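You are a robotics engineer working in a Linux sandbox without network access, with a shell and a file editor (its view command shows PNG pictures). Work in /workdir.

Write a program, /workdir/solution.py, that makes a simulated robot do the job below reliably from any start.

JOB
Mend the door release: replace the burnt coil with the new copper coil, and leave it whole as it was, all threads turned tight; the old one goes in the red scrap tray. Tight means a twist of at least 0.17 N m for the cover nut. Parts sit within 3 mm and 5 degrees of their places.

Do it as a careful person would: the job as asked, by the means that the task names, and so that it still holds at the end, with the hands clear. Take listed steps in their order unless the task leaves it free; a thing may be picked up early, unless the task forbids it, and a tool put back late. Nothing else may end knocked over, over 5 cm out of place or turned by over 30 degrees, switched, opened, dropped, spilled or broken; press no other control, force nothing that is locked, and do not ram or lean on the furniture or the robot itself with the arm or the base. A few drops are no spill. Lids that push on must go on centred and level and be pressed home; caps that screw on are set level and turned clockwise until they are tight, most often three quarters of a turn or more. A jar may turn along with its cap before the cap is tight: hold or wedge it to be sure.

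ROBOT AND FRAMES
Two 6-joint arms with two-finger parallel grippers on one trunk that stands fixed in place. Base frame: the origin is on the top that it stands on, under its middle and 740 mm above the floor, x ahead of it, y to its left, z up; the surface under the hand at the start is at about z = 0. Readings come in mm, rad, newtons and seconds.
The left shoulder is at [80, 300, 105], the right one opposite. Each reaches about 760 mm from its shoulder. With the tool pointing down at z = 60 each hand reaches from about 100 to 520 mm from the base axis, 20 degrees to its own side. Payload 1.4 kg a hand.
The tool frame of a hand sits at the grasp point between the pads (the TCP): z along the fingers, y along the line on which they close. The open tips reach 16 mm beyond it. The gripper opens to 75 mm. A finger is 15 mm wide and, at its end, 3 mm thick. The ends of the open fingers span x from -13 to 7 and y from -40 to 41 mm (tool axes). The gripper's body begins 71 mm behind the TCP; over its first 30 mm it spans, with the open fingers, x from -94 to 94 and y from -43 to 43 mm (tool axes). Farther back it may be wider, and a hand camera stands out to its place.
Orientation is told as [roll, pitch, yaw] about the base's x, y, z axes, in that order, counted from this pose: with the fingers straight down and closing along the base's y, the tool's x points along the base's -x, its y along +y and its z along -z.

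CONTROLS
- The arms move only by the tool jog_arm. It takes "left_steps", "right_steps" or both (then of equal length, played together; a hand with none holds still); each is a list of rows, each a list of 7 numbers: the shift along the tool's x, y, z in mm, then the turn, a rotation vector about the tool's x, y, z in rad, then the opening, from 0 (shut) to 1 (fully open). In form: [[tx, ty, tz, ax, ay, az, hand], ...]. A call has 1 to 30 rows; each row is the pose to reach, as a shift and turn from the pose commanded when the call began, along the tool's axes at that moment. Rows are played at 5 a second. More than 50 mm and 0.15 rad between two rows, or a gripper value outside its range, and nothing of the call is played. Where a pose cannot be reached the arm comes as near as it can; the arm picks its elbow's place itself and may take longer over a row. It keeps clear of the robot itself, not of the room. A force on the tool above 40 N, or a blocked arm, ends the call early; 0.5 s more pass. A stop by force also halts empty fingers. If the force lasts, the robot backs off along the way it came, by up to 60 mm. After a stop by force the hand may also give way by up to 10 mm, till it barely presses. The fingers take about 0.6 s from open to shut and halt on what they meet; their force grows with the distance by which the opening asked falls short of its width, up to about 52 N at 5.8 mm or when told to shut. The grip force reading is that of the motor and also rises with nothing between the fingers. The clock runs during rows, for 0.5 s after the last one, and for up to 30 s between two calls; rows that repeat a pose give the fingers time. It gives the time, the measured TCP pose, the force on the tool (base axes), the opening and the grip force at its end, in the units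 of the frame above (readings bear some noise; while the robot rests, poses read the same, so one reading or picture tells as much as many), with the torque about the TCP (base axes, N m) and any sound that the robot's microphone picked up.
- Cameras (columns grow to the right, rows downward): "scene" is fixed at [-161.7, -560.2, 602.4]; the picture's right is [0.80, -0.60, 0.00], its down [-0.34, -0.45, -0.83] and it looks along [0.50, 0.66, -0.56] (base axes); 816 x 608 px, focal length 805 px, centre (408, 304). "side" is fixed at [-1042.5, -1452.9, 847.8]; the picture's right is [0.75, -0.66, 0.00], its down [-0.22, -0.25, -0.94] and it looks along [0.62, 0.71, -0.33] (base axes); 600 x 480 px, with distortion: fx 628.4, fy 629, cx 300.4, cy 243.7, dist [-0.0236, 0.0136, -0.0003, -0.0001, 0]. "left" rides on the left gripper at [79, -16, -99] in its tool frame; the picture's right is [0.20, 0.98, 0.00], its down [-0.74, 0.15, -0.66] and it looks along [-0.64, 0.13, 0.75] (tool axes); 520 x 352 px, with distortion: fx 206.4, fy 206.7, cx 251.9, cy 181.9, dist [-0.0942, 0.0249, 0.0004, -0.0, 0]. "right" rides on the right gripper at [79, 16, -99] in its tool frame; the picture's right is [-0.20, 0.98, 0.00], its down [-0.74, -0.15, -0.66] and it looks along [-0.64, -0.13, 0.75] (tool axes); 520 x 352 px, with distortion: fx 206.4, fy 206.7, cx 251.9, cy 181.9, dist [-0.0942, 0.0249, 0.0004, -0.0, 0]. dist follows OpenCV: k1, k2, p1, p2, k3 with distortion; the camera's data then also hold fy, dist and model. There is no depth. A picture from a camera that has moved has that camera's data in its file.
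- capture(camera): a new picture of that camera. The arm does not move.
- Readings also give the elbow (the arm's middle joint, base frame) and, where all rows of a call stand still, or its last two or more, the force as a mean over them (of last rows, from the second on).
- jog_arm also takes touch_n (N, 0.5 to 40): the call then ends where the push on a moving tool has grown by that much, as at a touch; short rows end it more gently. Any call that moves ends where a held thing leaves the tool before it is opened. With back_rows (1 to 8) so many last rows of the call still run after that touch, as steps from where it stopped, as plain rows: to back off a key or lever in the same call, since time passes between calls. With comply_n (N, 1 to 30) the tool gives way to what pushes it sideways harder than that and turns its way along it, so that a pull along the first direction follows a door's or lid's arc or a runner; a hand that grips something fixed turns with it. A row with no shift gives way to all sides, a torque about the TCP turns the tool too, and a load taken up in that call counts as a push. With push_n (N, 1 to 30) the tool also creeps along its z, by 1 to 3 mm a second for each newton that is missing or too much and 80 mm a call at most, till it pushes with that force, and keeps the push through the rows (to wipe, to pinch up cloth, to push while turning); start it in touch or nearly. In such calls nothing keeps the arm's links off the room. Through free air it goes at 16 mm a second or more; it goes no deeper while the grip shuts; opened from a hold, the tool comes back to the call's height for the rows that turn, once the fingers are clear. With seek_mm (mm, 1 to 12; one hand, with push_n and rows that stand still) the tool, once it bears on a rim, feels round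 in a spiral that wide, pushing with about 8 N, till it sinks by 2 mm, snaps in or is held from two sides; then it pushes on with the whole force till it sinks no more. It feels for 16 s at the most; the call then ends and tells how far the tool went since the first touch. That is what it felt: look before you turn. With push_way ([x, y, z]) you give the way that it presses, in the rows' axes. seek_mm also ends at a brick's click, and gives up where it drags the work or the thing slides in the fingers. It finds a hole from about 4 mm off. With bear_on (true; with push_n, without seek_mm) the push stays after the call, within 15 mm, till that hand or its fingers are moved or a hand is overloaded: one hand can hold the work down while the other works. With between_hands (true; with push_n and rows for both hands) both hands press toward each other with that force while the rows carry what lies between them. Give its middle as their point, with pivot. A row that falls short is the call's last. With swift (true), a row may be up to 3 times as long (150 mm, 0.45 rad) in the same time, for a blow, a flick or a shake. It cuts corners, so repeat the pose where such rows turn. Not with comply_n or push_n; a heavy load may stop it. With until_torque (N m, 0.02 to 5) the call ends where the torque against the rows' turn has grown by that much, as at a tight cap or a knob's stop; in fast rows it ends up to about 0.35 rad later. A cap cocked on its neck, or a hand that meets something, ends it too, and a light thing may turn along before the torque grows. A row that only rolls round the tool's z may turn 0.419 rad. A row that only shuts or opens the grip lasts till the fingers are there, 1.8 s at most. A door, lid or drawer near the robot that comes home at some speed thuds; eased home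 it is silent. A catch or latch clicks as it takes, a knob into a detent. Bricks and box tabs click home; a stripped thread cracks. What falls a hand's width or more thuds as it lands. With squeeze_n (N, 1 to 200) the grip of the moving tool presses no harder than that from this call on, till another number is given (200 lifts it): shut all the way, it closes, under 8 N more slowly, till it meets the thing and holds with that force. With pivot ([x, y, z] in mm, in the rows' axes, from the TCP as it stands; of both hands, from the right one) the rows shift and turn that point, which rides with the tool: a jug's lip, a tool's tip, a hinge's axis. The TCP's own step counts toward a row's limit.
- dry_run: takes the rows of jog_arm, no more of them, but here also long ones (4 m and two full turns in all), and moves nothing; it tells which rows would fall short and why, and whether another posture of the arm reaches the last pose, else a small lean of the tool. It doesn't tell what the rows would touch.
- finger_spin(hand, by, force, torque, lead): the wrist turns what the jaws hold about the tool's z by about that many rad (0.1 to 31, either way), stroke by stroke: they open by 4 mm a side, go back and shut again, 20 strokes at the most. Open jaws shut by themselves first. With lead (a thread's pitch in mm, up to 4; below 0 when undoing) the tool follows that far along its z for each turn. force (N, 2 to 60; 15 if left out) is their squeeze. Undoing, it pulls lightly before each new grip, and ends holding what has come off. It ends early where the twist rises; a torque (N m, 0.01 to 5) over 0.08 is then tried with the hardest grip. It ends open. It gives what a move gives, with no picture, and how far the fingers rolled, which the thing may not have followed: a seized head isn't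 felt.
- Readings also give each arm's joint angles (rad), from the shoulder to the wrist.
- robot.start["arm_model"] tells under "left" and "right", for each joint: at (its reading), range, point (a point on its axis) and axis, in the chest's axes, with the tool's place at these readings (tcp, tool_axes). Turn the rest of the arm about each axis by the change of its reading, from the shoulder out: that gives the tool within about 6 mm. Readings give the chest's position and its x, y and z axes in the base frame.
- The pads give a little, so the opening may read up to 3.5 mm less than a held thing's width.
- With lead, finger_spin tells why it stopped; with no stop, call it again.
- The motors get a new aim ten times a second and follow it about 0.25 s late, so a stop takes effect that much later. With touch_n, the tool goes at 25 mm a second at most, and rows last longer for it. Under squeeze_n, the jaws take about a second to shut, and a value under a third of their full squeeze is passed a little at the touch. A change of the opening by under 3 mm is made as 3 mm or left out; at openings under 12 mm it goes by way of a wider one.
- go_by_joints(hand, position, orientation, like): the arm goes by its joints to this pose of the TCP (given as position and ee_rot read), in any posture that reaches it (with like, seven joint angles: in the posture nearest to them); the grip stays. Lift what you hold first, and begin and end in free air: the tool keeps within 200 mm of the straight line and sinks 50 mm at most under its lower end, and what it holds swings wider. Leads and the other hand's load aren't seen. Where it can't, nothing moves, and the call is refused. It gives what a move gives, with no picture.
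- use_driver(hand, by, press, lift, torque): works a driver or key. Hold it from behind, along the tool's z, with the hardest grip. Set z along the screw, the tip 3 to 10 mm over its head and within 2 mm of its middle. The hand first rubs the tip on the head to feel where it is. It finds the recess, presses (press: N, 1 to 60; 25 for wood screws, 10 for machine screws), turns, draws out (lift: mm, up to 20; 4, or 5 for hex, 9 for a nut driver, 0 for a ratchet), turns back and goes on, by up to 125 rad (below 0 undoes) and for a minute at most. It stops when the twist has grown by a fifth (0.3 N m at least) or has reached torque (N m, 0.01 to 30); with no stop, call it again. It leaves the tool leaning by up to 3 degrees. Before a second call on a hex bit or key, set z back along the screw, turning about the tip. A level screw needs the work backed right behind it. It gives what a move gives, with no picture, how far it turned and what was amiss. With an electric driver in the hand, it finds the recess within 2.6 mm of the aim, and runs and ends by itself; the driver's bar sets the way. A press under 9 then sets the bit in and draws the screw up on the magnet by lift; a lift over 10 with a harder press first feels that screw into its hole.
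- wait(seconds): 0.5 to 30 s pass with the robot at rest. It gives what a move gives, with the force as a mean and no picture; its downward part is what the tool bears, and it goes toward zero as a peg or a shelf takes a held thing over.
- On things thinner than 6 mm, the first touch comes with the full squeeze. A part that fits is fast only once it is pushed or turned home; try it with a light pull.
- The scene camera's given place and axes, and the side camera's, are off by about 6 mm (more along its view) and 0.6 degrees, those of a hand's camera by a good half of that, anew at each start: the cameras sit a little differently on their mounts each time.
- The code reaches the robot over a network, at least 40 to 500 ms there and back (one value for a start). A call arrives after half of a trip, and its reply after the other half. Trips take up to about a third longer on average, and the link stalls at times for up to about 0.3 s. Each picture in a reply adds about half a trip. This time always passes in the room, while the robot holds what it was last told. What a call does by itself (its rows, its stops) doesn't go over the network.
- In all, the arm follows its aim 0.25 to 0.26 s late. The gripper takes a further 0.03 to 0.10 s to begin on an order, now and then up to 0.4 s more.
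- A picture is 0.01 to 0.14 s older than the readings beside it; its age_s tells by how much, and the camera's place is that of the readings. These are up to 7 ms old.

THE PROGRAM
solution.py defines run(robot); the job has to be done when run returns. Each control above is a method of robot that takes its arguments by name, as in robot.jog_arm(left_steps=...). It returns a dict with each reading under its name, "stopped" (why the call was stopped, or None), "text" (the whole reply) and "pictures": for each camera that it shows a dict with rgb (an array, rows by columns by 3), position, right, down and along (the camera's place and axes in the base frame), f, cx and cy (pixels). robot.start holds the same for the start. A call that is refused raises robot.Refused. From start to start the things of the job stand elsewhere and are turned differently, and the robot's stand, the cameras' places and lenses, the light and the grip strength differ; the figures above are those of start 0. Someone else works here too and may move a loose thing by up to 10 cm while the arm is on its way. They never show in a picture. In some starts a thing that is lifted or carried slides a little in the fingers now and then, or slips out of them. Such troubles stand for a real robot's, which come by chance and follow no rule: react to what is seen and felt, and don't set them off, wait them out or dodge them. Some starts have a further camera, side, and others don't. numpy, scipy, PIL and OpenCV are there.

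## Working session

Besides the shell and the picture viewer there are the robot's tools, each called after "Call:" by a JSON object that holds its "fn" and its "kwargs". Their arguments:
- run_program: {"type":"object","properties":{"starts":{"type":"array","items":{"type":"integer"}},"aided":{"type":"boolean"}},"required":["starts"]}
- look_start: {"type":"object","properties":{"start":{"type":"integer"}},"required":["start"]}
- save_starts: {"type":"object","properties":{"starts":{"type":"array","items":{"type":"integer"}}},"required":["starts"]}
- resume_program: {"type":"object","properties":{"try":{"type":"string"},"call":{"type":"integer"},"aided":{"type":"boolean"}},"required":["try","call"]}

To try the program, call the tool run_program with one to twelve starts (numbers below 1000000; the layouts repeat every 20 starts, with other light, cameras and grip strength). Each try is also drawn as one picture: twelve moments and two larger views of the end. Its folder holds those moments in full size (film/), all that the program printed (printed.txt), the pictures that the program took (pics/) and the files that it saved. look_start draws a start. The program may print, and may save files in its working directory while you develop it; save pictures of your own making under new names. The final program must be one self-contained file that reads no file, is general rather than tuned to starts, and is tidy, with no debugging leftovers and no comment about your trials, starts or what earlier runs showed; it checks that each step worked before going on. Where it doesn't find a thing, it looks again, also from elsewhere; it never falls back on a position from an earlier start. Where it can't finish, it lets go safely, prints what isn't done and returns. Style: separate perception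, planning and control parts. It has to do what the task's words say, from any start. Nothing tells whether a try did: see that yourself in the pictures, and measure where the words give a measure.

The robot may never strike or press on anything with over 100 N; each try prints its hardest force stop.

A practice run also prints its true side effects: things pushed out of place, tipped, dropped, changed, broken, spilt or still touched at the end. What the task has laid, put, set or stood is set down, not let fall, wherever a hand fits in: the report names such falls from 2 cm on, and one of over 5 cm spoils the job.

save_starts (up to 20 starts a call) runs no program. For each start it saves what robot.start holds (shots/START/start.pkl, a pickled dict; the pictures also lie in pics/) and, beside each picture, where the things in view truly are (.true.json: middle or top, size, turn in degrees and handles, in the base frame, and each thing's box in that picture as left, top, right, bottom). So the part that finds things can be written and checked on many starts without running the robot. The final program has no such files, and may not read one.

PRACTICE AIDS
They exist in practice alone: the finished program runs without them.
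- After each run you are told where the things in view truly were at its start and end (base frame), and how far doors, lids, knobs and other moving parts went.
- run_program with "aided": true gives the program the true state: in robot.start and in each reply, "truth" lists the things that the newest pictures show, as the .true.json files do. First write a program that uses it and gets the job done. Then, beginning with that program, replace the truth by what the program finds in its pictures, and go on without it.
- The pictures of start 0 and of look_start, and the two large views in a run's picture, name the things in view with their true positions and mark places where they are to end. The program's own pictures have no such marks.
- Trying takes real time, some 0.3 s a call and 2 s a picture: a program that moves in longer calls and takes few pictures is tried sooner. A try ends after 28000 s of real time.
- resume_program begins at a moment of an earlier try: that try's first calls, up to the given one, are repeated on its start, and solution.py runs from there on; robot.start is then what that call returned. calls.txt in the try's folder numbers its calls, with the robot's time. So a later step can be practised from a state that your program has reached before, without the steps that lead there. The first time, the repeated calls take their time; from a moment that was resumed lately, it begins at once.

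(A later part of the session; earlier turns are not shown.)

```bash
cd /workdir && wc -l src/*.py && cat src/1_geometry.py src/2_things.py src/3_perception.py | head -c 29000
```

```text
  111 src/1_geometry.py
  216 src/2_things.py
  461 src/3_perception.py
  242 src/4_planning.py
  156 src/5_control.py
  409 src/6_job.py
 1595 total
"""Mend the door release: take it apart, swap the burnt coil for the new one, put it together.

Lengths are in mm, angles in rad, and poses are 4 x 4 matrices in these frames:
  bench: on the table under the middle of the release's cover, z up, the latch housing at -y;
  part:  at the middle of a part's underside, z up, x along its length;
  hand:  at the grasp point, z up the fingers, x away from the camera, the jaws closing along y.

The arms' readings are degrees off, so each hand is guided by its own camera: the edges of models
of the things are fitted to its pictures, which tells where the hand and the things truly are.
"""
import copy
import itertools

import cv2
import numpy as np


class Setback(Exception):
    """A step went wrong in a way that another attempt may mend."""


class Unfinished(Exception):
    """The job cannot go on."""


# ------------------------------------------------------------------------------------------------
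# Geometry
# ------------------------------------------------------------------------------------------------

TOOL_SIGNS = np.array([-1.0, 1.0, -1.0])  # The tool's axes in the hand frame.


def rotation(vector):
    return cv2.Rodrigues(np.array(vector, float))[0]


def rotation_vector(axes):
    return cv2.Rodrigues(np.array(axes, float))[0].ravel()


def nearest_rotation(axes):
    u, _, v = np.linalg.svd(axes)
    return u @ v


def pose(position, axes):
    result = np.eye(4)
    result[:3, :3], result[:3, 3] = axes, position
    return result


def level(x=0.0, y=0.0, z=0.0, yaw=0.0):
    return pose([x, y, z], rotation([0, 0, yaw]))


def raised(frame, height):
    return level(z=height) @ frame


def inverse(frame):
    return pose(-frame[:3, :3].T @ frame[:3, 3], frame[:3, :3].T)


def transform(frame, points):
    return np.asarray(points) @ frame[:3, :3].T + frame[:3, 3]


def twist(motion):
    """The pose given by a shift and a rotation vector."""
    return pose(motion[:3], rotation(motion[3:]))


def untwist(frame):
    return np.r_[frame[:3, 3], rotation_vector(frame[:3, :3])]


def adjoint(frame):
    """Carries a small twist from the axes of `frame` to those it is given in."""
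    axes = frame[:3, :3]
    return np.block([[axes, np.cross(frame[:3, 3], axes.T).T], [np.zeros((3, 3)), axes]])


def heading(frame):
    return np.arctan2(frame[1, 0] - frame[0, 1], frame[0, 0] + frame[1, 1])


def tilt(frame):
    return np.arccos(np.clip(frame[2, 2], -1, 1))


def wrap(angle):
    return (angle + np.pi) % (2 * np.pi) - np.pi


def variance(*deviations):
    return np.diag(np.square(np.array(deviations, float)))


def matrix_root(covariance):
    values, vectors = np.linalg.eigh(covariance)
    return vectors * np.sqrt(np.maximum(values, 0))


def grid(xs, ys):
    return np.array(list(itertools.product(xs, ys)), float)


def spaced(low, high, step):
    return np.linspace(low, high, int(np.ceil((high - low) / step)) + 1)


# ------------------------------------------------------------------------------------------------
# Models of the things
# ------------------------------------------------------------------------------------------------

GREEN, BOARD, CREAM, WHITE = (70, 115, 85), (200, 195, 180), (205, 196, 172), (215, 208, 195)
SLATE, STEEL, BLACK, BROWN = (62, 62, 70), (140, 140, 132), (52, 50, 50), (62, 42, 30)
GOLD, COPPER, BLUE, RED = (215, 160, 50), (170, 75, 28), (55, 95, 180), (160, 35, 35)

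BOARD_TOP, BOARD_X, BOARD_Y = 8.0, (-115.0, 153.8), (-360.0, 339.2)
TRAY_FLOOR = 4.0
STUD_Y, STUD_TOP, PITCH = 32.0, 72.0, 1.0
LENGTHWISE = -np.pi / 2


class Solid:
    """A convex body between a lower and an upper outline, with points along its edges.

    `trust` weighs its edges in a fit; below zero, it also voids the edges that border on it.
    """

    def __init__(self, lower, upper, z0, z1, colour, frame=None, smooth=False, step=2.5, trust=1.0):
        frame = np.eye(4) if frame is None else frame
        count = len(lower)
        low = np.c_[np.array(lower, float), np.full(count, z0)]
        high = np.c_[np.array(upper, float), np.full(count, z1)]
        sides = np.cross(np.roll(low, -1, 0) - low, high - low)
        sides /= np.linalg.norm(sides, axis=1)[:, None]
        self.normals = np.vstack([sides, [0, 0, 1], [0, 0, -1]]) @ frame[:3, :3].T
        self.offsets = np.r_[(sides * low).sum(1), z1, -z0] + self.normals @ frame[:3, 3]
        low, high = transform(frame, low), transform(frame, high)
        self.corners = np.vstack([low, high])
        self.middle = self.corners.mean(0)
        self.radius = np.linalg.norm(self.corners - self.middle, axis=1).max()
        self.colour, self.trust = np.array(colour, float), trust

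        rows = []
        for i in range(count if trust > 0 else 0):
            following = (i + 1) % count
            for a, b, other_face, rounded in ((high[i], high[following], count, False),
                                              (low[i], low[following], count + 1, False),
                                              (low[i], high[i], (i - 1) % count, smooth)):
                length = np.linalg.norm(b - a)
                n = max(1, round(length / step))
                rows += [np.r_[a + (b - a) * (k + 0.5) / n, (b - a) / n, i, other_face, rounded]
                         for k in range(n)]
        rows = np.reshape(rows, (-1, 9))
        self.points, self.strides = rows[:, :3], rows[:, 3:6]
        self.faces, self.rounded = rows[:, 6:8].astype(int), rows[:, 8] > 0

    def moved(self, frame):
        other = copy.copy(self)
        other.normals, other.strides = self.normals @ frame[:3, :3].T, self.strides @ frame[:3, :3].T
        other.offsets = self.offsets + other.normals @ frame[:3, 3]
        other.points, other.corners, other.middle = (
            transform(frame, points) for points in (self.points, self.corners, self.middle))
        return other

    def edges_facing(self, eye):
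        front = (self.normals @ eye > self.offsets)[self.faces]
        return np.where(self.rounded, front[:, 0] ^ front[:, 1], front[:, 0] | front[:, 1])

    def hit(self, eye, rays):
        """The distance along each ray to the solid, and the face that it meets."""
        slope = rays @ self.normals.T
        reach = (self.offsets - self.normals @ eye) / np.where(slope == 0, 1e-12, slope)
        entering = np.where(slope < 0, reach, -np.inf)
        near, far = entering.max(1), np.where(slope >= 0, reach, np.inf).min(1)
        return np.where((near < far) & (near > 0), near, np.inf), entering.argmax(1)


def rectangle(xs, ys):
    (x0, x1), (y0, y1) = sorted(xs), sorted(ys)
    return [[x0, y0], [x1, y0], [x1, y1], [x0, y1]]


def box(xs, ys, zs, colour, **options):
    return Solid(rectangle(xs, ys), rectangle(xs, ys), *zs, colour, **options)


def cylinder(x, y, radius, zs, colour, sides=24, **options):
    angles = np.arange(sides) * 2 * np.pi / sides
    radius *= 2 / (1 + np.cos(np.pi / sides))
    outline = np.c_[x + radius * np.cos(angles), y + radius * np.sin(angles)]
    return Solid(outline, outline, *zs, colour, smooth=True, **options)


def bench_solids():
    """The mat, the board, the jig and the release's body in it."""
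    solids = [box((-175, 180), (-420, 400), (-5, 0), GREEN, trust=0),
              box(BOARD_X, BOARD_Y, (0, BOARD_TOP), BOARD, step=6, trust=0.7),
              box((-26.9, 26.9), (-115, 55.3), (8, 20), STEEL, trust=0.6),
              box((-26.8, 5.8), (-115.3, -107), (20, 47.4), STEEL, trust=0.6),
              box((-26.8, 5.8), (-63.8, -56.3), (20, 47.4), STEEL, trust=0.6),
              box((5.8, 26.9), (-115.3, -56.2), (20, 47), STEEL, trust=0.6),
              box((-25, 5.8), (-107, -63.8), (20, 44), GOLD, trust=-1)]
    for s in (-1, 1):
        solids += [box((27.3 * s, 35.6 * s), (-123.9, -94.1), (8, 15), SLATE),
                   box((27.3 * s, 35.6 * s), (33.8, 63.8), (8, 15), SLATE),
                   box((11.2 * s, 27.3 * s), (-123.9, -115.5), (8, 15), SLATE),
                   box((11.2 * s, 27.3 * s), (55.5, 63.8), (8, 15), SLATE),
                   box((13.6 * s, 16.55 * s), (-21.55, 21.55), (20, 27), BLACK),
                   box((-13.6, 13.6), (18.6 * s, 21.55 * s), (20, 27), BLACK),
                   box((-6, 6), (7 * s, 13 * s), (20, 20.1), GOLD, step=1.5),
                   cylinder(0, STUD_Y * s, 3, (20, STUD_TOP), STEEL, sides=10, trust=-1)]
    return solids


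def holes(radius, top):
    return [cylinder(s * STUD_Y, 0, radius, (top - 1, top + 0.02), (25, 25, 30), sides=16)
            for s in (-1, 1)]


def coil_solids(winding, flange):
    along_x = pose([0, 0, 14.2], rotation([0, np.pi / 2, 0]))
    return [cylinder(0, 0, 12.9, (-14.2, 14.2), winding, frame=along_x)] + [
        box((14.2 * s, 18.15 * s), (-12.9, 12.9), (0.8, 27), flange) for s in (-1, 1)]


def tray_solids():
    solids = [box((-53, 53), (-48, 48), (0, TRAY_FLOOR), RED, trust=0)]
    for s in (-1, 1):
        solids += [box((-55, 55), (48 * s, 50 * s), (0, 26.5), RED, step=4),
                   box((53 * s, 55 * s), (-48, 48), (0, 26.5), RED, step=4)]
    return solids


# Sections of a finger from its tip up: height, extent along x, inner and outer face along y.
FINGER = np.array([[-16.0, -4.8, 5.4, 0.25, 2.32],
                   [-11.1, -6.3, 9.6, -0.05, 3.03],
                   [5.5, -5.5, 24.2, 0.38, 5.37],
                   [45.0, -7.2, 58.8, 2.71, 19.28]])


def gripper_solids(opening, swell=0.0, trust=1.0):
    solids = [box((-40, 94), (-90, 90), (66, 110), BLACK, trust=-1)]
    for s in (-1, 1):
        sections = [rectangle((x0 - swell, x1 + swell),
                              (s * (opening / 2 + inner - swell), s * (opening / 2 + outer + swell)))
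                    for _, x0, x1, inner, outer in FINGER]
        for i, share in enumerate((1, 1, 0.5)):
            solids.append(Solid(sections[i], sections[i + 1], FINGER[i, 0] - swell,
                                FINGER[i + 1, 0], BLACK, step=1.5, trust=trust * share))
        solids.append(box((-10, 80), (s * (opening / 2 - 1), s * (opening / 2 + 30)), (40, 75),
                          BLACK, trust=-1))
    return solids


class Part:
    """A loose thing: its shape, how to handle it, and where it is believed to be.

    `grip` is the height of the grasp point, `width` what the jaws read on it, and `catch` how far
    above its seat it stands when it misses the studs or the pocket. `pose` is in the bench frame,
    or in the hand frame while `holder` has it.
    """

    def __init__(self, name, solids, width=0.0, grip=0.0, squeeze=28, seat=None, catch=0.0,
                 hover=None, turns=(0.0,), is_round=False):
        self.name, self.solids, self.colour = name, solids, solids[0].colour
        self.width, self.grip, self.squeeze = width, grip, squeeze
        self.seat, self.catch, self.turns, self.is_round = seat, catch, turns, is_round
        self.hover = catch + 3.5 if hover is None else hover
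        self.size = np.vstack([solid.corners for solid in solids]).max(0)
        self.radius = self.size[0] if is_round else np.hypot(*self.size[:2])
        self.pose, self.cov, self.drift = None, None, None
        self.place, self.holder = 'unknown', None

    def believe(self, place, frame, cov, drift, holder=None):
        """Sets where it is, how well that is known, and how much that loosens between looks."""
        self.place, self.pose, self.cov, self.drift, self.holder = place, frame, cov, drift, holder

    def lay(self, frame, place='loose', doubt=1.5):
        turn = 0.0 if self.is_round else 1 / self.radius
        self.believe(place, level(*frame[:3, 3], heading(frame)),
                     variance(1, 1, 0, 0, 0, turn) * doubt ** 2, variance(1, 1, 0, 0, 0, turn) * 0.1)

    def mount(self, height=0.0):
        rise = 0.5 if self.is_round else 0.0
        self.believe('mounted', raised(self.seat, height), variance(0.4, 0.4, rise, 0, 0, 0.004),
                     variance(0.03, 0.03, rise, 0, 0, 0))


class World:
    """All the things of the job."""

    def __init__(self):
        def seat(height, y=0.0):
            return level(0, y, height, LENGTHWISE)

        def nut(y):
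            solids = [cylinder(0, 0, 11.8, (5.3, 14.5), BLACK), cylinder(0, 0, 7.4, (0, 5.3), BLACK)]
            return Part('cover nut', solids, 22.5, 19.5, 200, seat(62, y), 10,
                        turns=(0.0, np.pi / 2, np.pi), is_round=True)

        def coil(name, winding, flange):
            return Part(name, coil_solids(winding, flange), 25.8, 28, seat=seat(20), catch=7.5,
                        turns=(0.0, np.pi))

        self.bench = bench_solids()
        self.nuts = [nut(STUD_Y), nut(-STUD_Y)]
        self.cover = Part('cover', [box((-54, 54), (-27, 27), (0, 42), CREAM)] + holes(3.8, 42),
                          54, 32, seat=seat(20), catch=14, hover=31)
        self.bar = Part('retainer bar', [box((-41, 41), (-8, 8), (0, 9), BLUE)] + holes(3.6, 9),
                        15.2, 18.5, seat=seat(48), catch=24)
        self.burnt = coil('burnt coil', (40, 36, 34), BROWN)
        self.coil = coil('new coil', COPPER, WHITE)
        self.tray = Part('scrap tray', tray_solids())
        self.parts = self.nuts + [self.cover, self.bar, self.burnt, self.coil, self.tray]
        for part in self.nuts + [self.cover, self.bar, self.burnt]:
            part.mount()

    def standing(self, *besides):
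        """The parts whose place on the bench is known."""
        return [part for part in self.parts
                if part.place not in ('unknown', 'held') and part not in besides]


# ------------------------------------------------------------------------------------------------
# Perception
# ------------------------------------------------------------------------------------------------

GOOD_FIT = 0.45
SLIDE = variance(6, 0.3, 6, 0.01, 0.15, 0.01)
SAMPLES = np.random.default_rng(0).standard_normal((900, 6))


class Picture:
    """A hand camera's picture with its lens model."""

    def __init__(self, shot):
        self.rgb = np.asarray(shot['rgb'], np.float32)
        self.size = np.array(self.rgb.shape[1::-1])
        self.focal = np.array([shot['f'], shot.get('fy', shot['f'])])
        self.centre = np.array([shot['cx'], shot['cy']]) - 0.5
        self.distortion = np.array(shot.get('dist', np.zeros(5)), float)
        self._gradients = {}

    def pixels(self, points):
        flat = points[..., :2] / np.maximum(points[..., 2:], 1e-3)
        x, y = flat[..., :1], flat[..., 1:]
        r2 = np.minimum(x * x + y * y, 9)
        k1, k2, p1, p2, k3 = self.distortion
        skew = np.concatenate([2 * p1 * x * y + p2 * (r2 + 2 * x * x),
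                               2 * p2 * x * y + p1 * (r2 + 2 * y * y)], -1)
        return (flat * (1 + r2 * (k1 + r2 * (k2 + r2 * k3))) + skew) * self.focal + self.centre

    def shows(self, points):
        pixels = self.pixels(points)
        return (points[..., 2] > 15) & ((pixels > 3) & (pixels < self.size - 4)).all(-1)

    def flow(self, frame, points):
        """How the pixels of points move with a small twist of their frame (n x 2 x 6)."""
        seen = transform(frame, points)
        pixels = self.pixels(seen)
        shift = np.stack([self.pixels(seen + 0.05 * axis) - pixels for axis in frame[:3, :3].T], -1)
        return np.concatenate([shift, np.cross(points[:, None], shift)], -1) / 0.05

    def colours(self, pixels):
        pixels = pixels.astype(np.float32)
        return cv2.remap(self.rgb, pixels[..., 0], pixels[..., 1], cv2.INTER_LINEAR,
                         borderMode=cv2.BORDER_REPLICATE)

    def gradients(self, pixels, blur):
        """The relative gradients of the three colours along both picture axes."""
        if blur not in self._gradients:
            soft = cv2.GaussianBlur(self.rgb, (0, 0), blur)
            both = np.dstack([cv2.Sobel(soft, cv2.CV_32F, 1, 0), cv2.Sobel(soft, cv2.CV_32F, 0, 1)])
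            both *= 2.5 * blur / 8 / (soft.mean(2, keepdims=True) + 10)
            both[[0, -1]], both[:, [0, -1]] = 0, 0
            self._gradients[blur] = both
        index = np.clip(np.rint(pixels), 0, self.size - 1).astype(int)
        return self._gradients[blur][index[..., 1], index[..., 0]]


class Layer:
    """Solids as a picture should show them, at `pose` in the camera's frame.

    `cov` is how far they may be off by themselves; if they ride with the camera, its own error
    does not move them.
    """

    def __init__(self, solids, expected, cov=None, rides=False):
        self.solids, self.expected, self.pose, self.rides = solids, expected, expected, rides
        self.cov = np.zeros((6, 6)) if cov is None else cov
        self.offset, self.fitted_cov = np.zeros(6), self.cov
        self.edges, self.found, self.sought = None, 0.0, 0.0

    def shift(self, camera):
        base = self.expected if self.rides else twist(camera) @ self.expected
        self.pose = base @ twist(self.offset)

    @property
    def quality(self):
        """The share of its edges that were found in the picture."""
        return self.found / (self.sought + 3)


def cast(layers, rays, up):
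    """Depth, shaded colour, trust and a label of the first face on each ray."""
    count = len(rays)
    depth, colour = np.full(count, np.inf), np.zeros((count, 3))
    trust, label = np.full(count, -1.0), np.zeros((count, 3))
    for layer in layers:
        axes = layer.pose[:3, :3]
        eye, local = -axes.T @ layer.pose[:3, 3], rays @ axes
        for solid in layer.solids:
            toward = solid.middle - eye
            along = local @ toward
            near = np.flatnonzero((toward @ toward - along ** 2 < solid.radius ** 2)
                                  & (along > -solid.radius))
            if len(near):
                distance, face = solid.hit(eye, local[near])
                first = distance < depth[near]
                near, normals = near[first], solid.normals[face[first]] @ axes.T
                depth[near], trust[near], label[near] = distance[first], solid.trust, normals
                colour[near] = solid.colour * (0.68 + 0.32 * np.clip(normals @ up, -0.5, 1))[:, None]
    return depth, colour, trust, label


class Edges:
    """The points on a layer's edges that should be visible, and the contrast expected there.

    Between two pale faces, the light decides which is the brighter, so either way counts.
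    """

    def __init__(self, picture, layer, layers, up):
        frame = layer.pose
        eye = inverse(frame)[:3, 3]
        facing = [(solid, solid.edges_facing(eye)) for solid in layer.solids]
        points = np.vstack([solid.points[chosen] for solid, chosen in facing])
        strides = np.vstack([solid.strides[chosen] for solid, chosen in facing]) @ frame[:3, :3].T
        trust = np.concatenate([np.full(chosen.sum(), solid.trust) for solid, chosen in facing])
        inside = picture.shows(transform(frame, points))
        points, strides, trust = points[inside], strides[inside], trust[inside]

        seen = transform(frame, points)
        pixels, distance = picture.pixels(seen), np.linalg.norm(seen, axis=1)
        rays = seen / distance[:, None]
        aside = np.cross(rays, strides)
        aside /= np.linalg.norm(aside, axis=1)[:, None] + 1e-9
        along = (picture.pixels(seen + 0.1 * strides) - pixels) * 10
        length = np.linalg.norm(along, axis=1) + 1e-9
        along /= length[:, None]

        probe = aside * 1.3 / picture.focal[0]
        hits = cast(layers, np.vstack([rays, rays + probe, rays - probe]), up)
        depth, colour, borders, label = (np.split(values, 3) for values in hits)
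        step = (colour[1] - colour[2]) / ((colour[1] + colour[2]).mean(1, keepdims=True) / 2 + 10)
        contrast = np.linalg.norm(step, axis=1) / np.sqrt(3)
        parted = ((np.abs(label[1] - label[2]).sum(1) > 0.8)
                  | (np.abs(1 / depth[1] - 1 / depth[2]) * distance ** 2 > 6))
        pale = parted & (np.minimum(colour[1].min(1), colour[2].min(1)) > 105) & (trust == 1)
        step[pale], contrast[pale] = 1, 0.2
        keep = ((depth[0] > distance - 0.7) & (borders[1] >= 0) & (borders[2] >= 0)
                & (contrast > 0.18))

        self.points, self.pixels, self.along = points[keep], pixels[keep], along[keep]
        self.across = np.c_[-self.along[:, 1], self.along[:, 0]]
        self.mix = step[keep] / np.abs(step[keep]).sum(1, keepdims=True)
        self.contrast, self.pale = contrast[keep], pale[keep]
        self.weight = (np.minimum(1, length / 3) * trust * np.clip(contrast / 0.6, 0.4, 1))[keep]

    def __len__(self):
        return len(self.points)

    def score(self, picture, pixels, blur, chosen=slice(None)):
        """How much edge the picture holds at each of several placements of the points."""
        gradients = picture.gradients(pixels, blur)
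        mix = self.mix[chosen, None]
        across, along = (np.einsum('hnk,nk->hn', gradients,
                                   (way[chosen, :, None] * mix).reshape(-1, 6).astype(np.float32))
                         for way in (self.across, self.along))
        strength = np.where(self.pale[chosen], np.abs(across), across) - np.abs(along)
        return np.clip(strength / (0.6 * self.contrast[chosen]), 0, 1) @ self.weight[chosen]

    def match(self, picture, reach):
        """The three best edges in the picture across each point: their offsets and strengths."""
        steps = np.arange(-reach - 1.5, reach + 1.51, 0.5)
        line = self.pixels[:, None] + steps[:, None] * self.across[:, None]
        profile = sum(picture.colours(line + k * self.along[:, None]) for k in (-1, 0, 1)) / 3
        signal, light = (profile * self.mix[:, None]).sum(2), profile.mean(2)
        slope = signal[:, 3:] - signal[:, :-3]
        slope[self.pale] = np.abs(slope[self.pale])
        strength = slope / ((light[:, 3:] + light[:, :-3]) / 2 + 10) / self.contrast[:, None]
        is_peak = (slope[:, 1:-1] >= slope[:, :-2]) & (slope[:, 1:-1] > slope[:, 2:])
        peaks = np.where(is_peak, strength[:, 1:-1], 0)
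        best, rows = np.argsort(-peaks, 1)[:, :3], np.arange(len(self))[:, None]
        before, at, after = (slope[rows, best + k] for k in range(3))
        fine = np.clip(0.5 * (before - after) / np.minimum(before - 2 * at + after, -1e-6), -.5, .5)
        offsets = steps[best + 1] + 0.75 + 0.5 * fine
        return offsets, np.clip((peaks[rows, best] - 0.08) / 0.22, 0, 1)


def best_guess(picture, groups, cov):
    """Samples twists from `cov`, coarse to fine, for the one that lays edges best on the picture.

    Each group is a set of edges with the flow of their pixels under the twist.
    """
    root, total = matrix_root(cov), sum(len(edges) for edges, _ in groups)
    if not total:
        return np.zeros(6)
    thin = slice(None, None, 1 + total // 260)
    groups = [(edges, flow[thin] @ root) for edges, flow in groups if len(edges)]
    spread = np.sqrt(np.median(np.concatenate([(flow ** 2).sum((1, 2)) for _, flow in groups])))
    best, scatter = np.zeros(6), np.eye(6) * 1.2
    for blur in [blur for blur in (4.0, 2.5, 1.5) if blur < spread]:
        trials = np.vstack([best, best + SAMPLES @ scatter.T])
        score = sum(edges.score(picture, edges.pixels[thin] + np.einsum('nik,hk->hni', flow, trials),
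                                blur, thin) for edges, flow in groups)
        order = np.argsort(0.4 * (trials ** 2).sum(1) - score * thin.step)
        best = trials[order[0]]
        scatter = matrix_root(np.cov(trials[order[:25]].T) * 0.6)
    return root @ best


def align(picture, layers, up, camera_cov=None, screens=()):
    """Fits the camera's error and each layer's own to the picture's edges, all together.

    Returns the twist of the scene in the camera's frame and its covariance. `screens` are further
    layers that only hide things or stand behind them.
    """
    camera_cov = np.zeros((6, 6)) if camera_cov is None else camera_cov
    roots = [matrix_root(camera_cov)] + [matrix_root(layer.cov) for layer in layers]
    state = np.zeros((len(roots), 6))

    def place():
        for layer, root, own in zip(layers, roots[1:], state[1:]):
            layer.offset = root @ own
            layer.shift(roots[0] @ state[0])

    def trace():
        place()
        for layer in layers:
            layer.edges = Edges(picture, layer, layers + list(screens), up)

    def guess(index, groups):
        cov = roots[index] @ roots[index].T
        state[index] = np.linalg.lstsq(roots[index], best_guess(picture, groups, cov), 1e-7)[0]

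    if camera_cov.any():
        trace()
        guess(0, [(layer.edges, picture.flow(np.eye(4), transform(layer.pose, layer.edges.points)))
                  for layer in layers if not layer.rides])
    trace()
    for index, layer in enumerate(layers, 1):
        guess(index, [(layer.edges, picture.flow(layer.pose, layer.edges.points))])

    for reach in (4.0, 2.0):
        trace()
        matches = [layer.edges.match(picture, reach) if len(layer.edges) else None
                   for layer in layers]
        for scale in np.geomspace(0.7 * reach, 0.2 * reach + 0.3, 4):
            normal, pull = np.eye(state.size), -state.ravel()
            for index, (layer, match) in enumerate(zip(layers, matches), 1):
                layer.found = layer.sought = 0.0
                if match is None:
                    continue
                edges, (offsets, strengths) = layer.edges, match
                moved = picture.pixels(transform(layer.pose, edges.points)) - edges.pixels
                misses = offsets - (moved * edges.across).sum(1)[:, None]
                belief = strengths / (1 + (misses / scale) ** 2) ** 2
                pick = np.arange(len(edges)), belief.argmax(1)
                miss, weight = misses[pick], belief[pick] * edges.weight / max(scale, 0.8) ** 2
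                own = np.einsum('ni,nik->nk', edges.across, picture.flow(layer.pose, edges.points))
                shared = own @ adjoint(inverse(layer.pose)) * (not layer.rides)
                slopes = np.hstack([shared @ roots[0], own @ roots[index]])
                columns = np.r_[:6, 6 * index:6 * index + 6]
                normal[np.ix_(columns, columns)] += slopes.T @ (slopes * weight[:, None])
                pull[columns] += slopes.T @ (weight * miss)
                layer.found = (strengths[pick] * (np.abs(miss) < 1)) @ edges.weight
                layer.sought = edges.weight.sum()
            state += np.linalg.solve(normal, pull).reshape(-1, 6)
            place()

    fitted = np.linalg.inv(normal)
    covs = [root @ fitted[6 * i:6 * i + 6, 6 * i:6 * i + 6] @ root.T for i, root in enumerate(roots)]
    for layer, cov in zip(layers, covs[1:]):
        layer.fitted_cov = cov
    return roots[0] @ state[0], covs[0]


def colour_mask(picture, colour):
    """Where the picture has about this colour, judged against its pale surfaces."""
    soft = cv2.GaussianBlur(picture.rgb, (0, 0), 1.0) + 8
    light = soft.mean(2)
    pale = (soft.max(2) < 1.45 * soft.min(2)) & (light > np.percentile(light, 60))
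    white = np.median(soft[pale], 0) if pale.any() else np.array(BOARD, float)
    wanted = np.log((colour + 8) / np.add(BOARD, 8))
    error = np.log(soft / white) - wanted
    dimmer = error.mean(2)
    hue = np.linalg.norm(error - dimmer[..., None], axis=2)
    return (np.abs(dimmer + 0.2) < 0.7) & (hue < 0.22 + 0.35 * np.linalg.norm(wanted - wanted.mean()))


def sweep(picture, solids, colour, ground, places, yaws, screens, count=4):
    """The best poses, by their edges, for solids that stand near one of `places` (x, y, z).

    `ground` is the frame of the places in the camera's; only those near the colour are tried.
    """
    mask, up = colour_mask(picture, colour), ground[:3, 2]
    shifts = np.c_[grid(*[np.arange(-21, 22, 3.0)] * 2), np.zeros(225)]
    height = max(solid.corners[:, 2].max() for solid in solids)
    results = []
    for place in places:
        tops = transform(ground, place + shifts + [0, 0, 0.8 * height])
        pixels = np.rint(picture.pixels(tops[picture.shows(tops)])).astype(int)
        if mask[pixels[:, 1], pixels[:, 0]].sum() < 4:
            continue
        for yaw in yaws:
            layer = Layer(solids, ground @ level(*place, yaw))
            edges = Edges(picture, layer, [layer] + screens, up)
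            if edges.weight.sum() < 5:
                continue
            thin = slice(None, None, 1 + len(edges) // 120)
            points = transform(layer.pose, edges.points[thin]) + (shifts @ ground[:3, :3].T)[:, None]
            score = edges.score(picture, picture.pixels(points), 1.5, thin)
            score /= edges.weight[thin].sum() + 3
            results.append((score.max(), place + shifts[score.argmax()], yaw))
    results.sort(key=lambda result: -result[0])
    return [level(*position, yaw) for _, position, yaw in results[:count]]


class Eye:
    """A hand's camera, and a Kalman filter on where that hand truly is.

    Its state is the steady error of each joint's reading, the play that changes
```

```bash
cd /workdir && sed -n '/^class Eye/,$p' src/3_perception.py && cat src/4_planning.py
```

```text
class Eye:
    """A hand's camera, and a Kalman filter on where that hand truly is.

    Its state is the steady error of each joint's reading, the play that changes as the joints
    move, and the error of the bench's pose in the robot's frame.
    """

    OFFSET = variance(0.012, 0.015, 0.02, 0.04, 0.04, 0.04)
    PLAY = variance(0.004, 0.004, 0.004, 0.005, 0.005, 0.005)
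    BENCH = variance(15, 15, 2, 0.002, 0.002, 0.06)
    FIT = variance(0.15, 0.15, 0.15, 0.001, 0.001, 0.001)

    def __init__(self, chain, mount, q):
        self.chain, self.mount, self.last_q = chain, mount, q
        self.forget_bench()

    def forget_bench(self):
        self.bench, self.bench_found = np.eye(4), False
        self.offset, self.play = np.zeros(6), np.zeros(6)
        self.cov = np.kron(np.diag([1, 0, 0]), self.OFFSET) + np.kron(np.diag([0, 1, 0]), self.PLAY)
        self.cov[12:, 12:] = self.BENCH

    def hand(self, q):
        """The hand's true pose on the bench at these joint readings."""
        return inverse(self.bench) @ self.chain.forward(q + self.offset + self.play)[0]

    def calibrate(self, picture, opening):
        """Finds the camera's place on the hand from the outline of the open fingers."""
        hand = inverse(self.mount)
        fingers = Layer(gripper_solids(opening), hand, rides=False)
        backdrop = [box((-900, 900), (-900, 900), (-61, -60), (255, 255, 255), trust=0),
                    box((199, 200), (-900, 900), (-900, 900), (255, 255, 255), trust=0)]
        align(picture, [fingers], hand[:3, 2], variance(3, 3, 3, 0.003, 0.003, 0.003),
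              [Layer(backdrop, hand)])
        if fingers.quality > GOOD_FIT:
            self.mount = inverse(fingers.pose)
        return fingers.quality > GOOD_FIT

    def find_bench(self, picture, q, opening, world):
        """Finds the release with no earlier knowledge of where it stands."""
        ground = inverse(self.hand(q) @ self.mount)
        table = Layer([box((-900, 900), (-900, 900), (0, BOARD_TOP), BOARD, trust=0)], ground)
        release = world.bench[2:] + [solid.moved(part.pose) for part in world.standing()
                                     if part.place == 'mounted' for solid in part.solids]
        places = np.c_[grid(np.arange(160, 470, 42), np.arange(-252, 260, 42)), np.zeros(104)]
        trials = []
        for bench in sweep(picture, release, np.array(BLACK), ground, places,
                           np.radians(np.arange(-16, 17, 4)), [table, self._gripper(opening)], 5):
            self.bench = bench
            layers = self._fit(picture, q, opening, world, 1.0)[0]
            trials.append((self._support(layers), bench))
        support, self.bench = max(trials, key=lambda trial: trial[0], default=(0.0, self.bench))
        self.bench_found = support > GOOD_FIT and self.observe(picture, q, opening, world) is not None
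        if not self.bench_found:
            self.forget_bench()
        return self.bench_found

    def observe(self, picture, q, opening, world):
        """Updates the hand and the parts in view. Returns the layer of each part, or None."""
        kept = 0.8 * np.exp(-np.abs(q - self.last_q) / 0.3)
        decay = np.r_[np.ones(6), kept, np.ones(6)]
        self.play, self.cov = self.play * kept, self.cov * np.outer(decay, decay)
        self.cov[6:12, 6:12] += self.PLAY * (1 - kept ** 2)
        self.cov[:6, :6] += np.diag(4e-6 * np.abs(q - self.last_q) + 1e-8)
        self.last_q = q
        for doubt in (1.0, 3.0):
            layers, camera, cov = self._fit(picture, q, opening, world, doubt)
            if self._support(layers) > GOOD_FIT:
                break
        else:
            return None
        self.cov[6:12, 6:12] += self.PLAY * (doubt ** 2 - 1)
        self._absorb(q, layers['bench'].pose, cov + self.FIT)
        for part in world.parts:
            if part in layers and part.place == 'held':
                layers[part] = self._recheck_held(picture, part, layers, opening)
            if part in layers and layers[part].quality > GOOD_FIT:
                part.pose = part.pose @ twist(layers[part].offset)
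                part.cov = layers[part].fitted_cov
        return layers

    def measure(self, picture, q, opening, world, part, frame, cov):
        """Fits one standing part near `frame`. Returns its pose and the fit's quality."""
        ground = inverse(self.hand(q) @ self.mount)
        layer = Layer(part.solids, ground @ frame, cov)
        align(picture, [layer], ground[:3, 2], screens=self._screens(ground, opening, world, part))
        return frame @ twist(layer.offset), layer.quality

    def search(self, picture, q, opening, world, part, places):
        """Looks for a loose part near the given places (x, y, z). Returns its pose, or None."""
        ground = inverse(self.hand(q) @ self.mount)
        yaws = [0.0] if part.is_round else spaced(0, np.pi, 6 / part.radius)[1:]
        loose = variance(2, 2, 0, 0, 0, 0 if part.is_round else 3 / part.radius)
        fits = [self.measure(picture, q, opening, world, part, frame, loose)
                for frame in sweep(picture, part.solids, part.colour, ground, places, yaws,
                                   self._screens(ground, opening, world, part))]
        frame, quality = max(fits, key=lambda fit: fit[1], default=(None, 0.0))
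        return frame if quality > GOOD_FIT + 0.1 else None

    def _gripper(self, opening):
        return Layer(gripper_solids(opening, swell=1.2, trust=-1), inverse(self.mount), rides=True)

    def _screens(self, ground, opening, world, part):
        return ([Layer(world.bench, ground), self._gripper(opening)]
                + [Layer(other.solids, ground @ other.pose) for other in world.standing(part)])

    def _fit(self, picture, q, opening, world, doubt):
        ground = inverse(self.hand(q) @ self.mount)
        layers = {'bench': Layer(world.bench, ground)}
        for part in world.standing():
            layers[part] = Layer(part.solids, ground @ part.pose, part.cov + part.drift)
        for part in world.parts:
            if part.place == 'held':
                layers[part] = Layer(part.solids, inverse(self.mount) @ part.pose,
                                     part.cov + part.drift, rides=True)
        cov = self.cov.copy()
        cov[6:12, 6:12] += self.PLAY * (doubt ** 2 - 1)
        effect = self._effect(q)
        return (layers, *align(picture, list(layers.values()), ground[:3, 2],
                               effect @ cov @ effect.T, [self._gripper(opening)]))

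    @staticmethod
    def _support(layers):
        """The share of edges found on the standing things, but for loose ones that have gone."""
        fixed = [layer for part, layer in layers.items() if part == 'bench'
                 or part.place == 'mounted' or (not layer.rides and layer.quality > GOOD_FIT)]
        return sum(layer.found for layer in fixed) / (sum(layer.sought for layer in fixed) + 10)

    def _recheck_held(self, picture, part, layers, opening):
        """Fits a held part again as if it had slid, and keeps that fit if it is clearly better."""
        steady = layers[part]
        slid = Layer(part.solids, steady.expected, SLIDE, rides=True)
        screens = [layer for layer in layers.values() if layer is not steady]
        align(picture, [slid], layers['bench'].pose[:3, 2],
              screens=screens + [self._gripper(opening)])
        return slid if slid.quality > steady.quality + 0.12 else steady

    def _effect(self, q):
        """How the state's errors twist the scene in the camera's frame."""
        hand, jacobian = self.chain.forward(q + self.offset + self.play)
        local = np.kron(np.eye(2), hand[:3, :3].T) @ jacobian
        joints = -adjoint(inverse(self.mount)) @ local
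        return np.hstack([joints, joints, adjoint(inverse(hand @ self.mount) @ self.bench)])

    def _absorb(self, q, ground, cov):
        """Moves the state so that the bench lies at `ground` in the camera's frame."""
        effect = self._effect(q)
        expected = effect @ self.cov @ effect.T
        gain = self.cov @ effect.T @ np.linalg.inv(expected)
        for _ in range(3):
            change = gain @ untwist(ground @ self.hand(q) @ self.mount)
            self.offset, self.play = self.offset + change[:6], self.play + change[6:12]
            self.bench = self.bench @ twist(change[12:])
        self.cov = self.cov - gain @ (expected - cov) @ gain.T


# ------------------------------------------------------------------------------------------------
# Planning
# ------------------------------------------------------------------------------------------------

JAW_ROOM = 21.0
MOST_STRAIN = 5.0
LEAFLET_FOOT, LEAFLET_SLOPE = BOARD_X[1] + 10, 2.0
ROBOT_FEET = ((0, 0, 50), (60, 300, 45), (60, -300, 45))


class Chain:
    """The kinematics of one arm, from the robot's frame to the hand frame."""

    MARGIN = 0.03

    def __init__(self, model, chest):
        self.joints = [i for i, (low, high) in enumerate(model['range']) if high > low]
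        self.home, limits, points, axes = (np.array(model[key], float)[self.joints]
                                           for key in ('at', 'range', 'point', 'axis'))
        self.low, self.high = limits[:, 0] + self.MARGIN, limits[:, 1] - self.MARGIN
        self.points, self.axes = points + chest, axes / np.linalg.norm(axes, axis=1)[:, None]
        self.end = pose(np.add(model['tcp'], chest),
                        nearest_rotation(np.transpose(model['tool_axes']) * TOOL_SIGNS))

    def forward(self, q):
        """The hand's pose and its Jacobian."""
        turned, shifted, axes, points = np.eye(3), np.zeros(3), [], []
        for axis, point, angle in zip(self.axes, self.points, q - self.home):
            axes.append(turned @ axis)
            points.append(turned @ point + shifted)
            turned = turned @ rotation(axis * angle)
            shifted = points[-1] - turned @ point
        hand = pose(shifted, turned) @ self.end
        return hand, np.vstack([np.cross(axes, hand[:3, 3] - points).T, np.transpose(axes)])

    def azimuth(self, position):
        return np.arctan2(position[1] - self.points[0, 1], position[0] - self.points[0, 0])

    def solve(self, goal, q=None, offset=0.0, slack=0.0):
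        """Joint readings for a pose. At a joint's end the hand keeps its position and leans."""
        if q is None:
            q, azimuth = self.home.copy(), self.azimuth(goal[:3, 3])
            q[0], q[5] = self.axes[0, 2] * azimuth, self.axes[5, 2] * wrap(heading(goal) - azimuth)
        low, high, scale = self.low - slack, self.high + slack, np.repeat([1.0, 10.0], 3)
        q = np.clip(q, low, high)
        for _ in range(30):
            hand, jacobian = self.forward(q + offset)
            error = scale * np.r_[goal[:3, 3] - hand[:3, 3],
                                  rotation_vector(goal[:3, :3] @ hand[:3, :3].T)]
            free = np.ones(6, bool)
            while True:
                step = np.linalg.lstsq(jacobian * scale[:, None] * free, error, 1e-9)[0]
                blocked = free & (((q >= high) & (step > 0)) | ((q <= low) & (step < 0)))
                if not blocked.any():
                    break
                free &= ~blocked
            size = np.abs(step).max()
            q = np.clip(q + step * min(1, 0.3 / (size + 1e-12)), low, high)
            if size < 1e-4:
                break
        return q


def envelope(opening, held=None):
    """Points on the underside of a hand and of the part that it holds, in the hand frame."""
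    points = [np.c_[grid(spaced(-110, 94, 25), spaced(-50, 50, 25)), np.full(50, 71.0)]]
    for height in spaced(0, 80, 8):
        xs, outer = spaced(-7, 6 + height, 9), opening / 2 + 3 + 0.3 * height
        section = grid(xs, (-outer, -opening / 2, opening / 2, outer))
        points.append(np.c_[section, np.full(len(section), height - 16)])
    if held is not None:
        points.append(transform(held.pose, underside(held)))
    return np.vstack(points)


def underside(part):
    points = grid(*(spaced(-half, half, 9) for half in part.size[:2]))
    return np.c_[points, np.zeros(len(points))]


class Terrain:
    """The heights of all that a hand has to keep above."""

    def __init__(self, world, arm, *besides):
        shapes = [(np.eye(4), world.bench)] + [(part.pose, part.solids)
                                               for part in world.standing(*besides)]
        self.blocks = [(inverse(frame), np.array([solid.corners.min(0) for solid in solids]),
                        np.array([solid.corners.max(0) for solid in solids]))
                       for frame, solids in shapes]
        feet = np.array(ROBOT_FEET, float)
        self.blocks.append((arm.eye.bench, feet - feet[:, 2:], np.c_[feet[:, :2] + feet[:, 2:],
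                                                                     np.full(len(feet), 130)]))

    def intrusion(self, points, aside, above):
        """How far the points have to rise to keep these gaps to everything."""
        worst = ((points[:, 0] + aside - LEAFLET_FOOT) * LEAFLET_SLOPE - points[:, 2]).max()
        for frame, low, high in self.blocks:
            local = transform(frame, points)[:, None]
            over = ((local[..., :2] > low[:, :2] - aside) & (local[..., :2] < high[:, :2] + aside))
            depth = np.where(over.all(2), high[:, 2] + above - local[..., 2], -np.inf)
            worst = max(worst, depth.max())
        return worst


def between(arm, start, goal, step):
    """Hand poses on a straight line, turning the way round that the wrist can."""
    ends = []
    for frame in (start, goal):
        yaw = heading(frame)
        lean = rotation_vector(rotation([0, 0, -yaw]) @ frame[:3, :3])
        ends.append(np.r_[frame[:3, 3], lean, wrap(yaw - arm.azimuth(frame))])
    change = ends[1] - ends[0]
    count = int(max(np.linalg.norm(change[:3]) / step, np.linalg.norm(change[3:]) / 0.125,
                    abs(wrap(heading(goal) - heading(start))) / 0.125)) + 1
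    frames = []
    for values in np.linspace(*ends, count + 1):
        yaw = arm.azimuth(level(*values[:3])) + values[6]
        frames.append(pose(values[:3], rotation([0, 0, yaw]) @ rotation(values[3:6])))
    return frames


def plan_route(world, arm, goal, opening):
    """Poses that lift the hand clear and take it, no higher than needed, to above `goal`."""
    terrain, points = Terrain(world, arm), envelope(opening, arm.held)
    frames = between(arm, arm.pose, goal, 22)
    heights = np.array([frame[2, 3] for frame in frames])
    needed = heights + [max(0, terrain.intrusion(transform(frame, points), 13, 14)) for frame in frames]
    apart = np.abs(np.subtract.outer(*[np.arange(len(frames))] * 2))
    floor = (needed - 12 * np.maximum(apart - 1, 0)).max(1)
    floor[[0, -1]] = np.maximum(needed[[0, -1]], floor[[0, -1]] - 12)
    frames = [raised(frame, height) for frame, height in zip(frames, floor - heights)]
    return between(arm, arm.pose, frames[0], 10)[1:] + [frames[0]] + frames[1:]


def strain(arm, frame):
    """How awkward a pose is for an arm: about the degrees and mm by which it falls short."""
    q = arm.solve(frame)
    error = untwist(inverse(frame) @ arm.eye.hand(q))
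    room = np.minimum(q - arm.chain.low, arm.chain.high - q)
    return (np.linalg.norm(error[:3]) + np.degrees(np.linalg.norm(error[3:]))
            + 0.5 * max(0, 1 - room[3] / 0.15) + 4 * max(0, 1 - room[5] / 0.1) + 0.1 * abs(q[5]))


def grips(part):
    """The hand poses in which a part can be taken, in its own frame."""
    return [level(z=part.grip, yaw=yaw)
            for yaw in np.arange(0, 2 * np.pi - 0.01, np.pi / (6 if part.is_round else 1))]


def jaw_opening(part):
    return min(part.width + JAW_ROOM, 75.0)


def grip_strain(world, arm, part, frame, grip):
    """The strain of holding a part that stands at `frame`, more if the fingers lack room."""
    hand = frame @ grip
    cost = strain(arm, hand)
    if part.seat is not None and np.linalg.norm(frame[:3, 3] - part.seat[:3, 3]) < 8:
        return cost + 0.3 * strain(arm, raised(hand, part.hover + 10))
    terrain, points = Terrain(world, arm, part), transform(hand, envelope(jaw_opening(part)))
    return cost + sum(penalty for aside, penalty in ((10, 1), (5, 2), (0, 10))
                      if terrain.intrusion(points, aside, 1.5) > 0)


def plan_pick(world, arms, part, targets=()):
    """The best (strain, arm, grip) for taking a part on to one of `targets`, if any are given."""
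    options = []
    for arm in arms:
        for grip in grips(part):
            cost = grip_strain(world, arm, part, part.pose, grip) + 0.4 * arm.resting
            kept = level(z=part.grip) if part.is_round else grip
            cost += min((grip_strain(world, arm, part, target, kept) for target in targets), default=0)
            options.append((cost, arm, grip))
    return min(options, key=lambda option: option[0])


def plan_parking(world, arm, part, takers=()):
    """A free place on the board near the hand for the held part, which `takers` can reach too."""
    here, grip = arm.pose @ part.pose, inverse(part.pose)
    keep_out = [(np.eye(4), (0, -30), (36, 94), 22)]
    keep_out += [(other.pose, (0, 0), other.size[:2], 48 if other is world.coil else 22)
                 for other in world.standing(part) if other.place != 'mounted']
    spots = grid(spaced(*BOARD_X, 12), spaced(*BOARD_Y, 12))
    options = []
    for spot in spots[np.argsort(np.linalg.norm(spots - here[:2, 3], axis=1))]:
        detour = np.linalg.norm(spot - here[:2, 3]) / 120
        if options and detour > min(option[0] for option in options):
            break
        for turn in (0, -0.8, 0.8):
            frame = level(*spot, BOARD_TOP, heading(here) + turn)
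            points = transform(frame, underside(part))
            on_board = (points[:, :2] > np.add((BOARD_X[0], BOARD_Y[0]), 8)) \
                & (points[:, :2] < np.add((BOARD_X[1], BOARD_Y[1]), -8))
            if not on_board.all() or any(
                    (np.abs(transform(inverse(at), points)[:, :2] - middle) < np.add(half, gap))
                    .all(1).any() for at, middle, half, gap in keep_out):
                continue
            cost = detour + abs(turn) + grip_strain(world, arm, part, frame, grip)
            if takers:
                cost += min(grip_strain(world, taker, part, frame, other)
                            for taker in takers for other in grips(part))
            options.append((cost, frame))
    if not options:
        raise Unfinished(f'there is no room to put the {part.name} down')
    return min(options, key=lambda option: option[0])[1]


def plan_turning(arms, nut):
    """The arm that can turn a nut farthest in one stroke, with the stroke's lowest and highest yaw."""
    options = []
    for arm in arms:
        position = nut.seat[:3, 3] + [0, 0, nut.grip + 6]
        yaws = arm.azimuth(level(*position)) + np.arange(-2.1, 2.11, 0.05)
        costs = np.array([strain(arm, level(*position, yaw)) for yaw in yaws])
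        low = high = costs.argmin()
        limit = costs.min() + 1.5
        while low > 0 and costs[low - 1] < limit:
            low -= 1
        while high < len(yaws) - 1 and costs[high + 1] < limit:
            high += 1
        cost = costs[low:high + 1].mean() - (yaws[high] - yaws[low]) + 0.2 * arm.resting
        options.append((cost, arm, yaws[low], yaws[high]))
    return min(options, key=lambda option: option[0])[1:]


def plan_view(arms, spot):
    """An arm and a hand pose from which its camera looks down on a spot of the bench."""
    options = [(arm, level(*spot, 135, yaw)) for arm in arms for yaw in (0, -0.8, 0.8, -1.6, 1.6)]
    return min(options, key=lambda option: strain(*option) + 3 * abs(heading(option[1]))
               + 0.03 * np.linalg.norm(option[0].shoulder[:2] - spot))


def search_places(around=None, reach=np.inf):
    """Where a loose thing may stand, on the board or on the mat beside it."""
    spots = grid(np.arange(BOARD_X[0] - 20, BOARD_X[1] + 30, 42),
                 np.arange(BOARD_Y[0] - 20, BOARD_Y[1] + 60, 42))
    if around is not None:
        spots = spots[np.linalg.norm(spots - around, axis=1) < reach]
    on_board = ((spots > (BOARD_X[0], BOARD_Y[0])) & (spots < (BOARD_X[1], BOARD_Y[1]))).all(1)
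    return np.c_[spots, np.where(on_board, BOARD_TOP, 0.0)]
```

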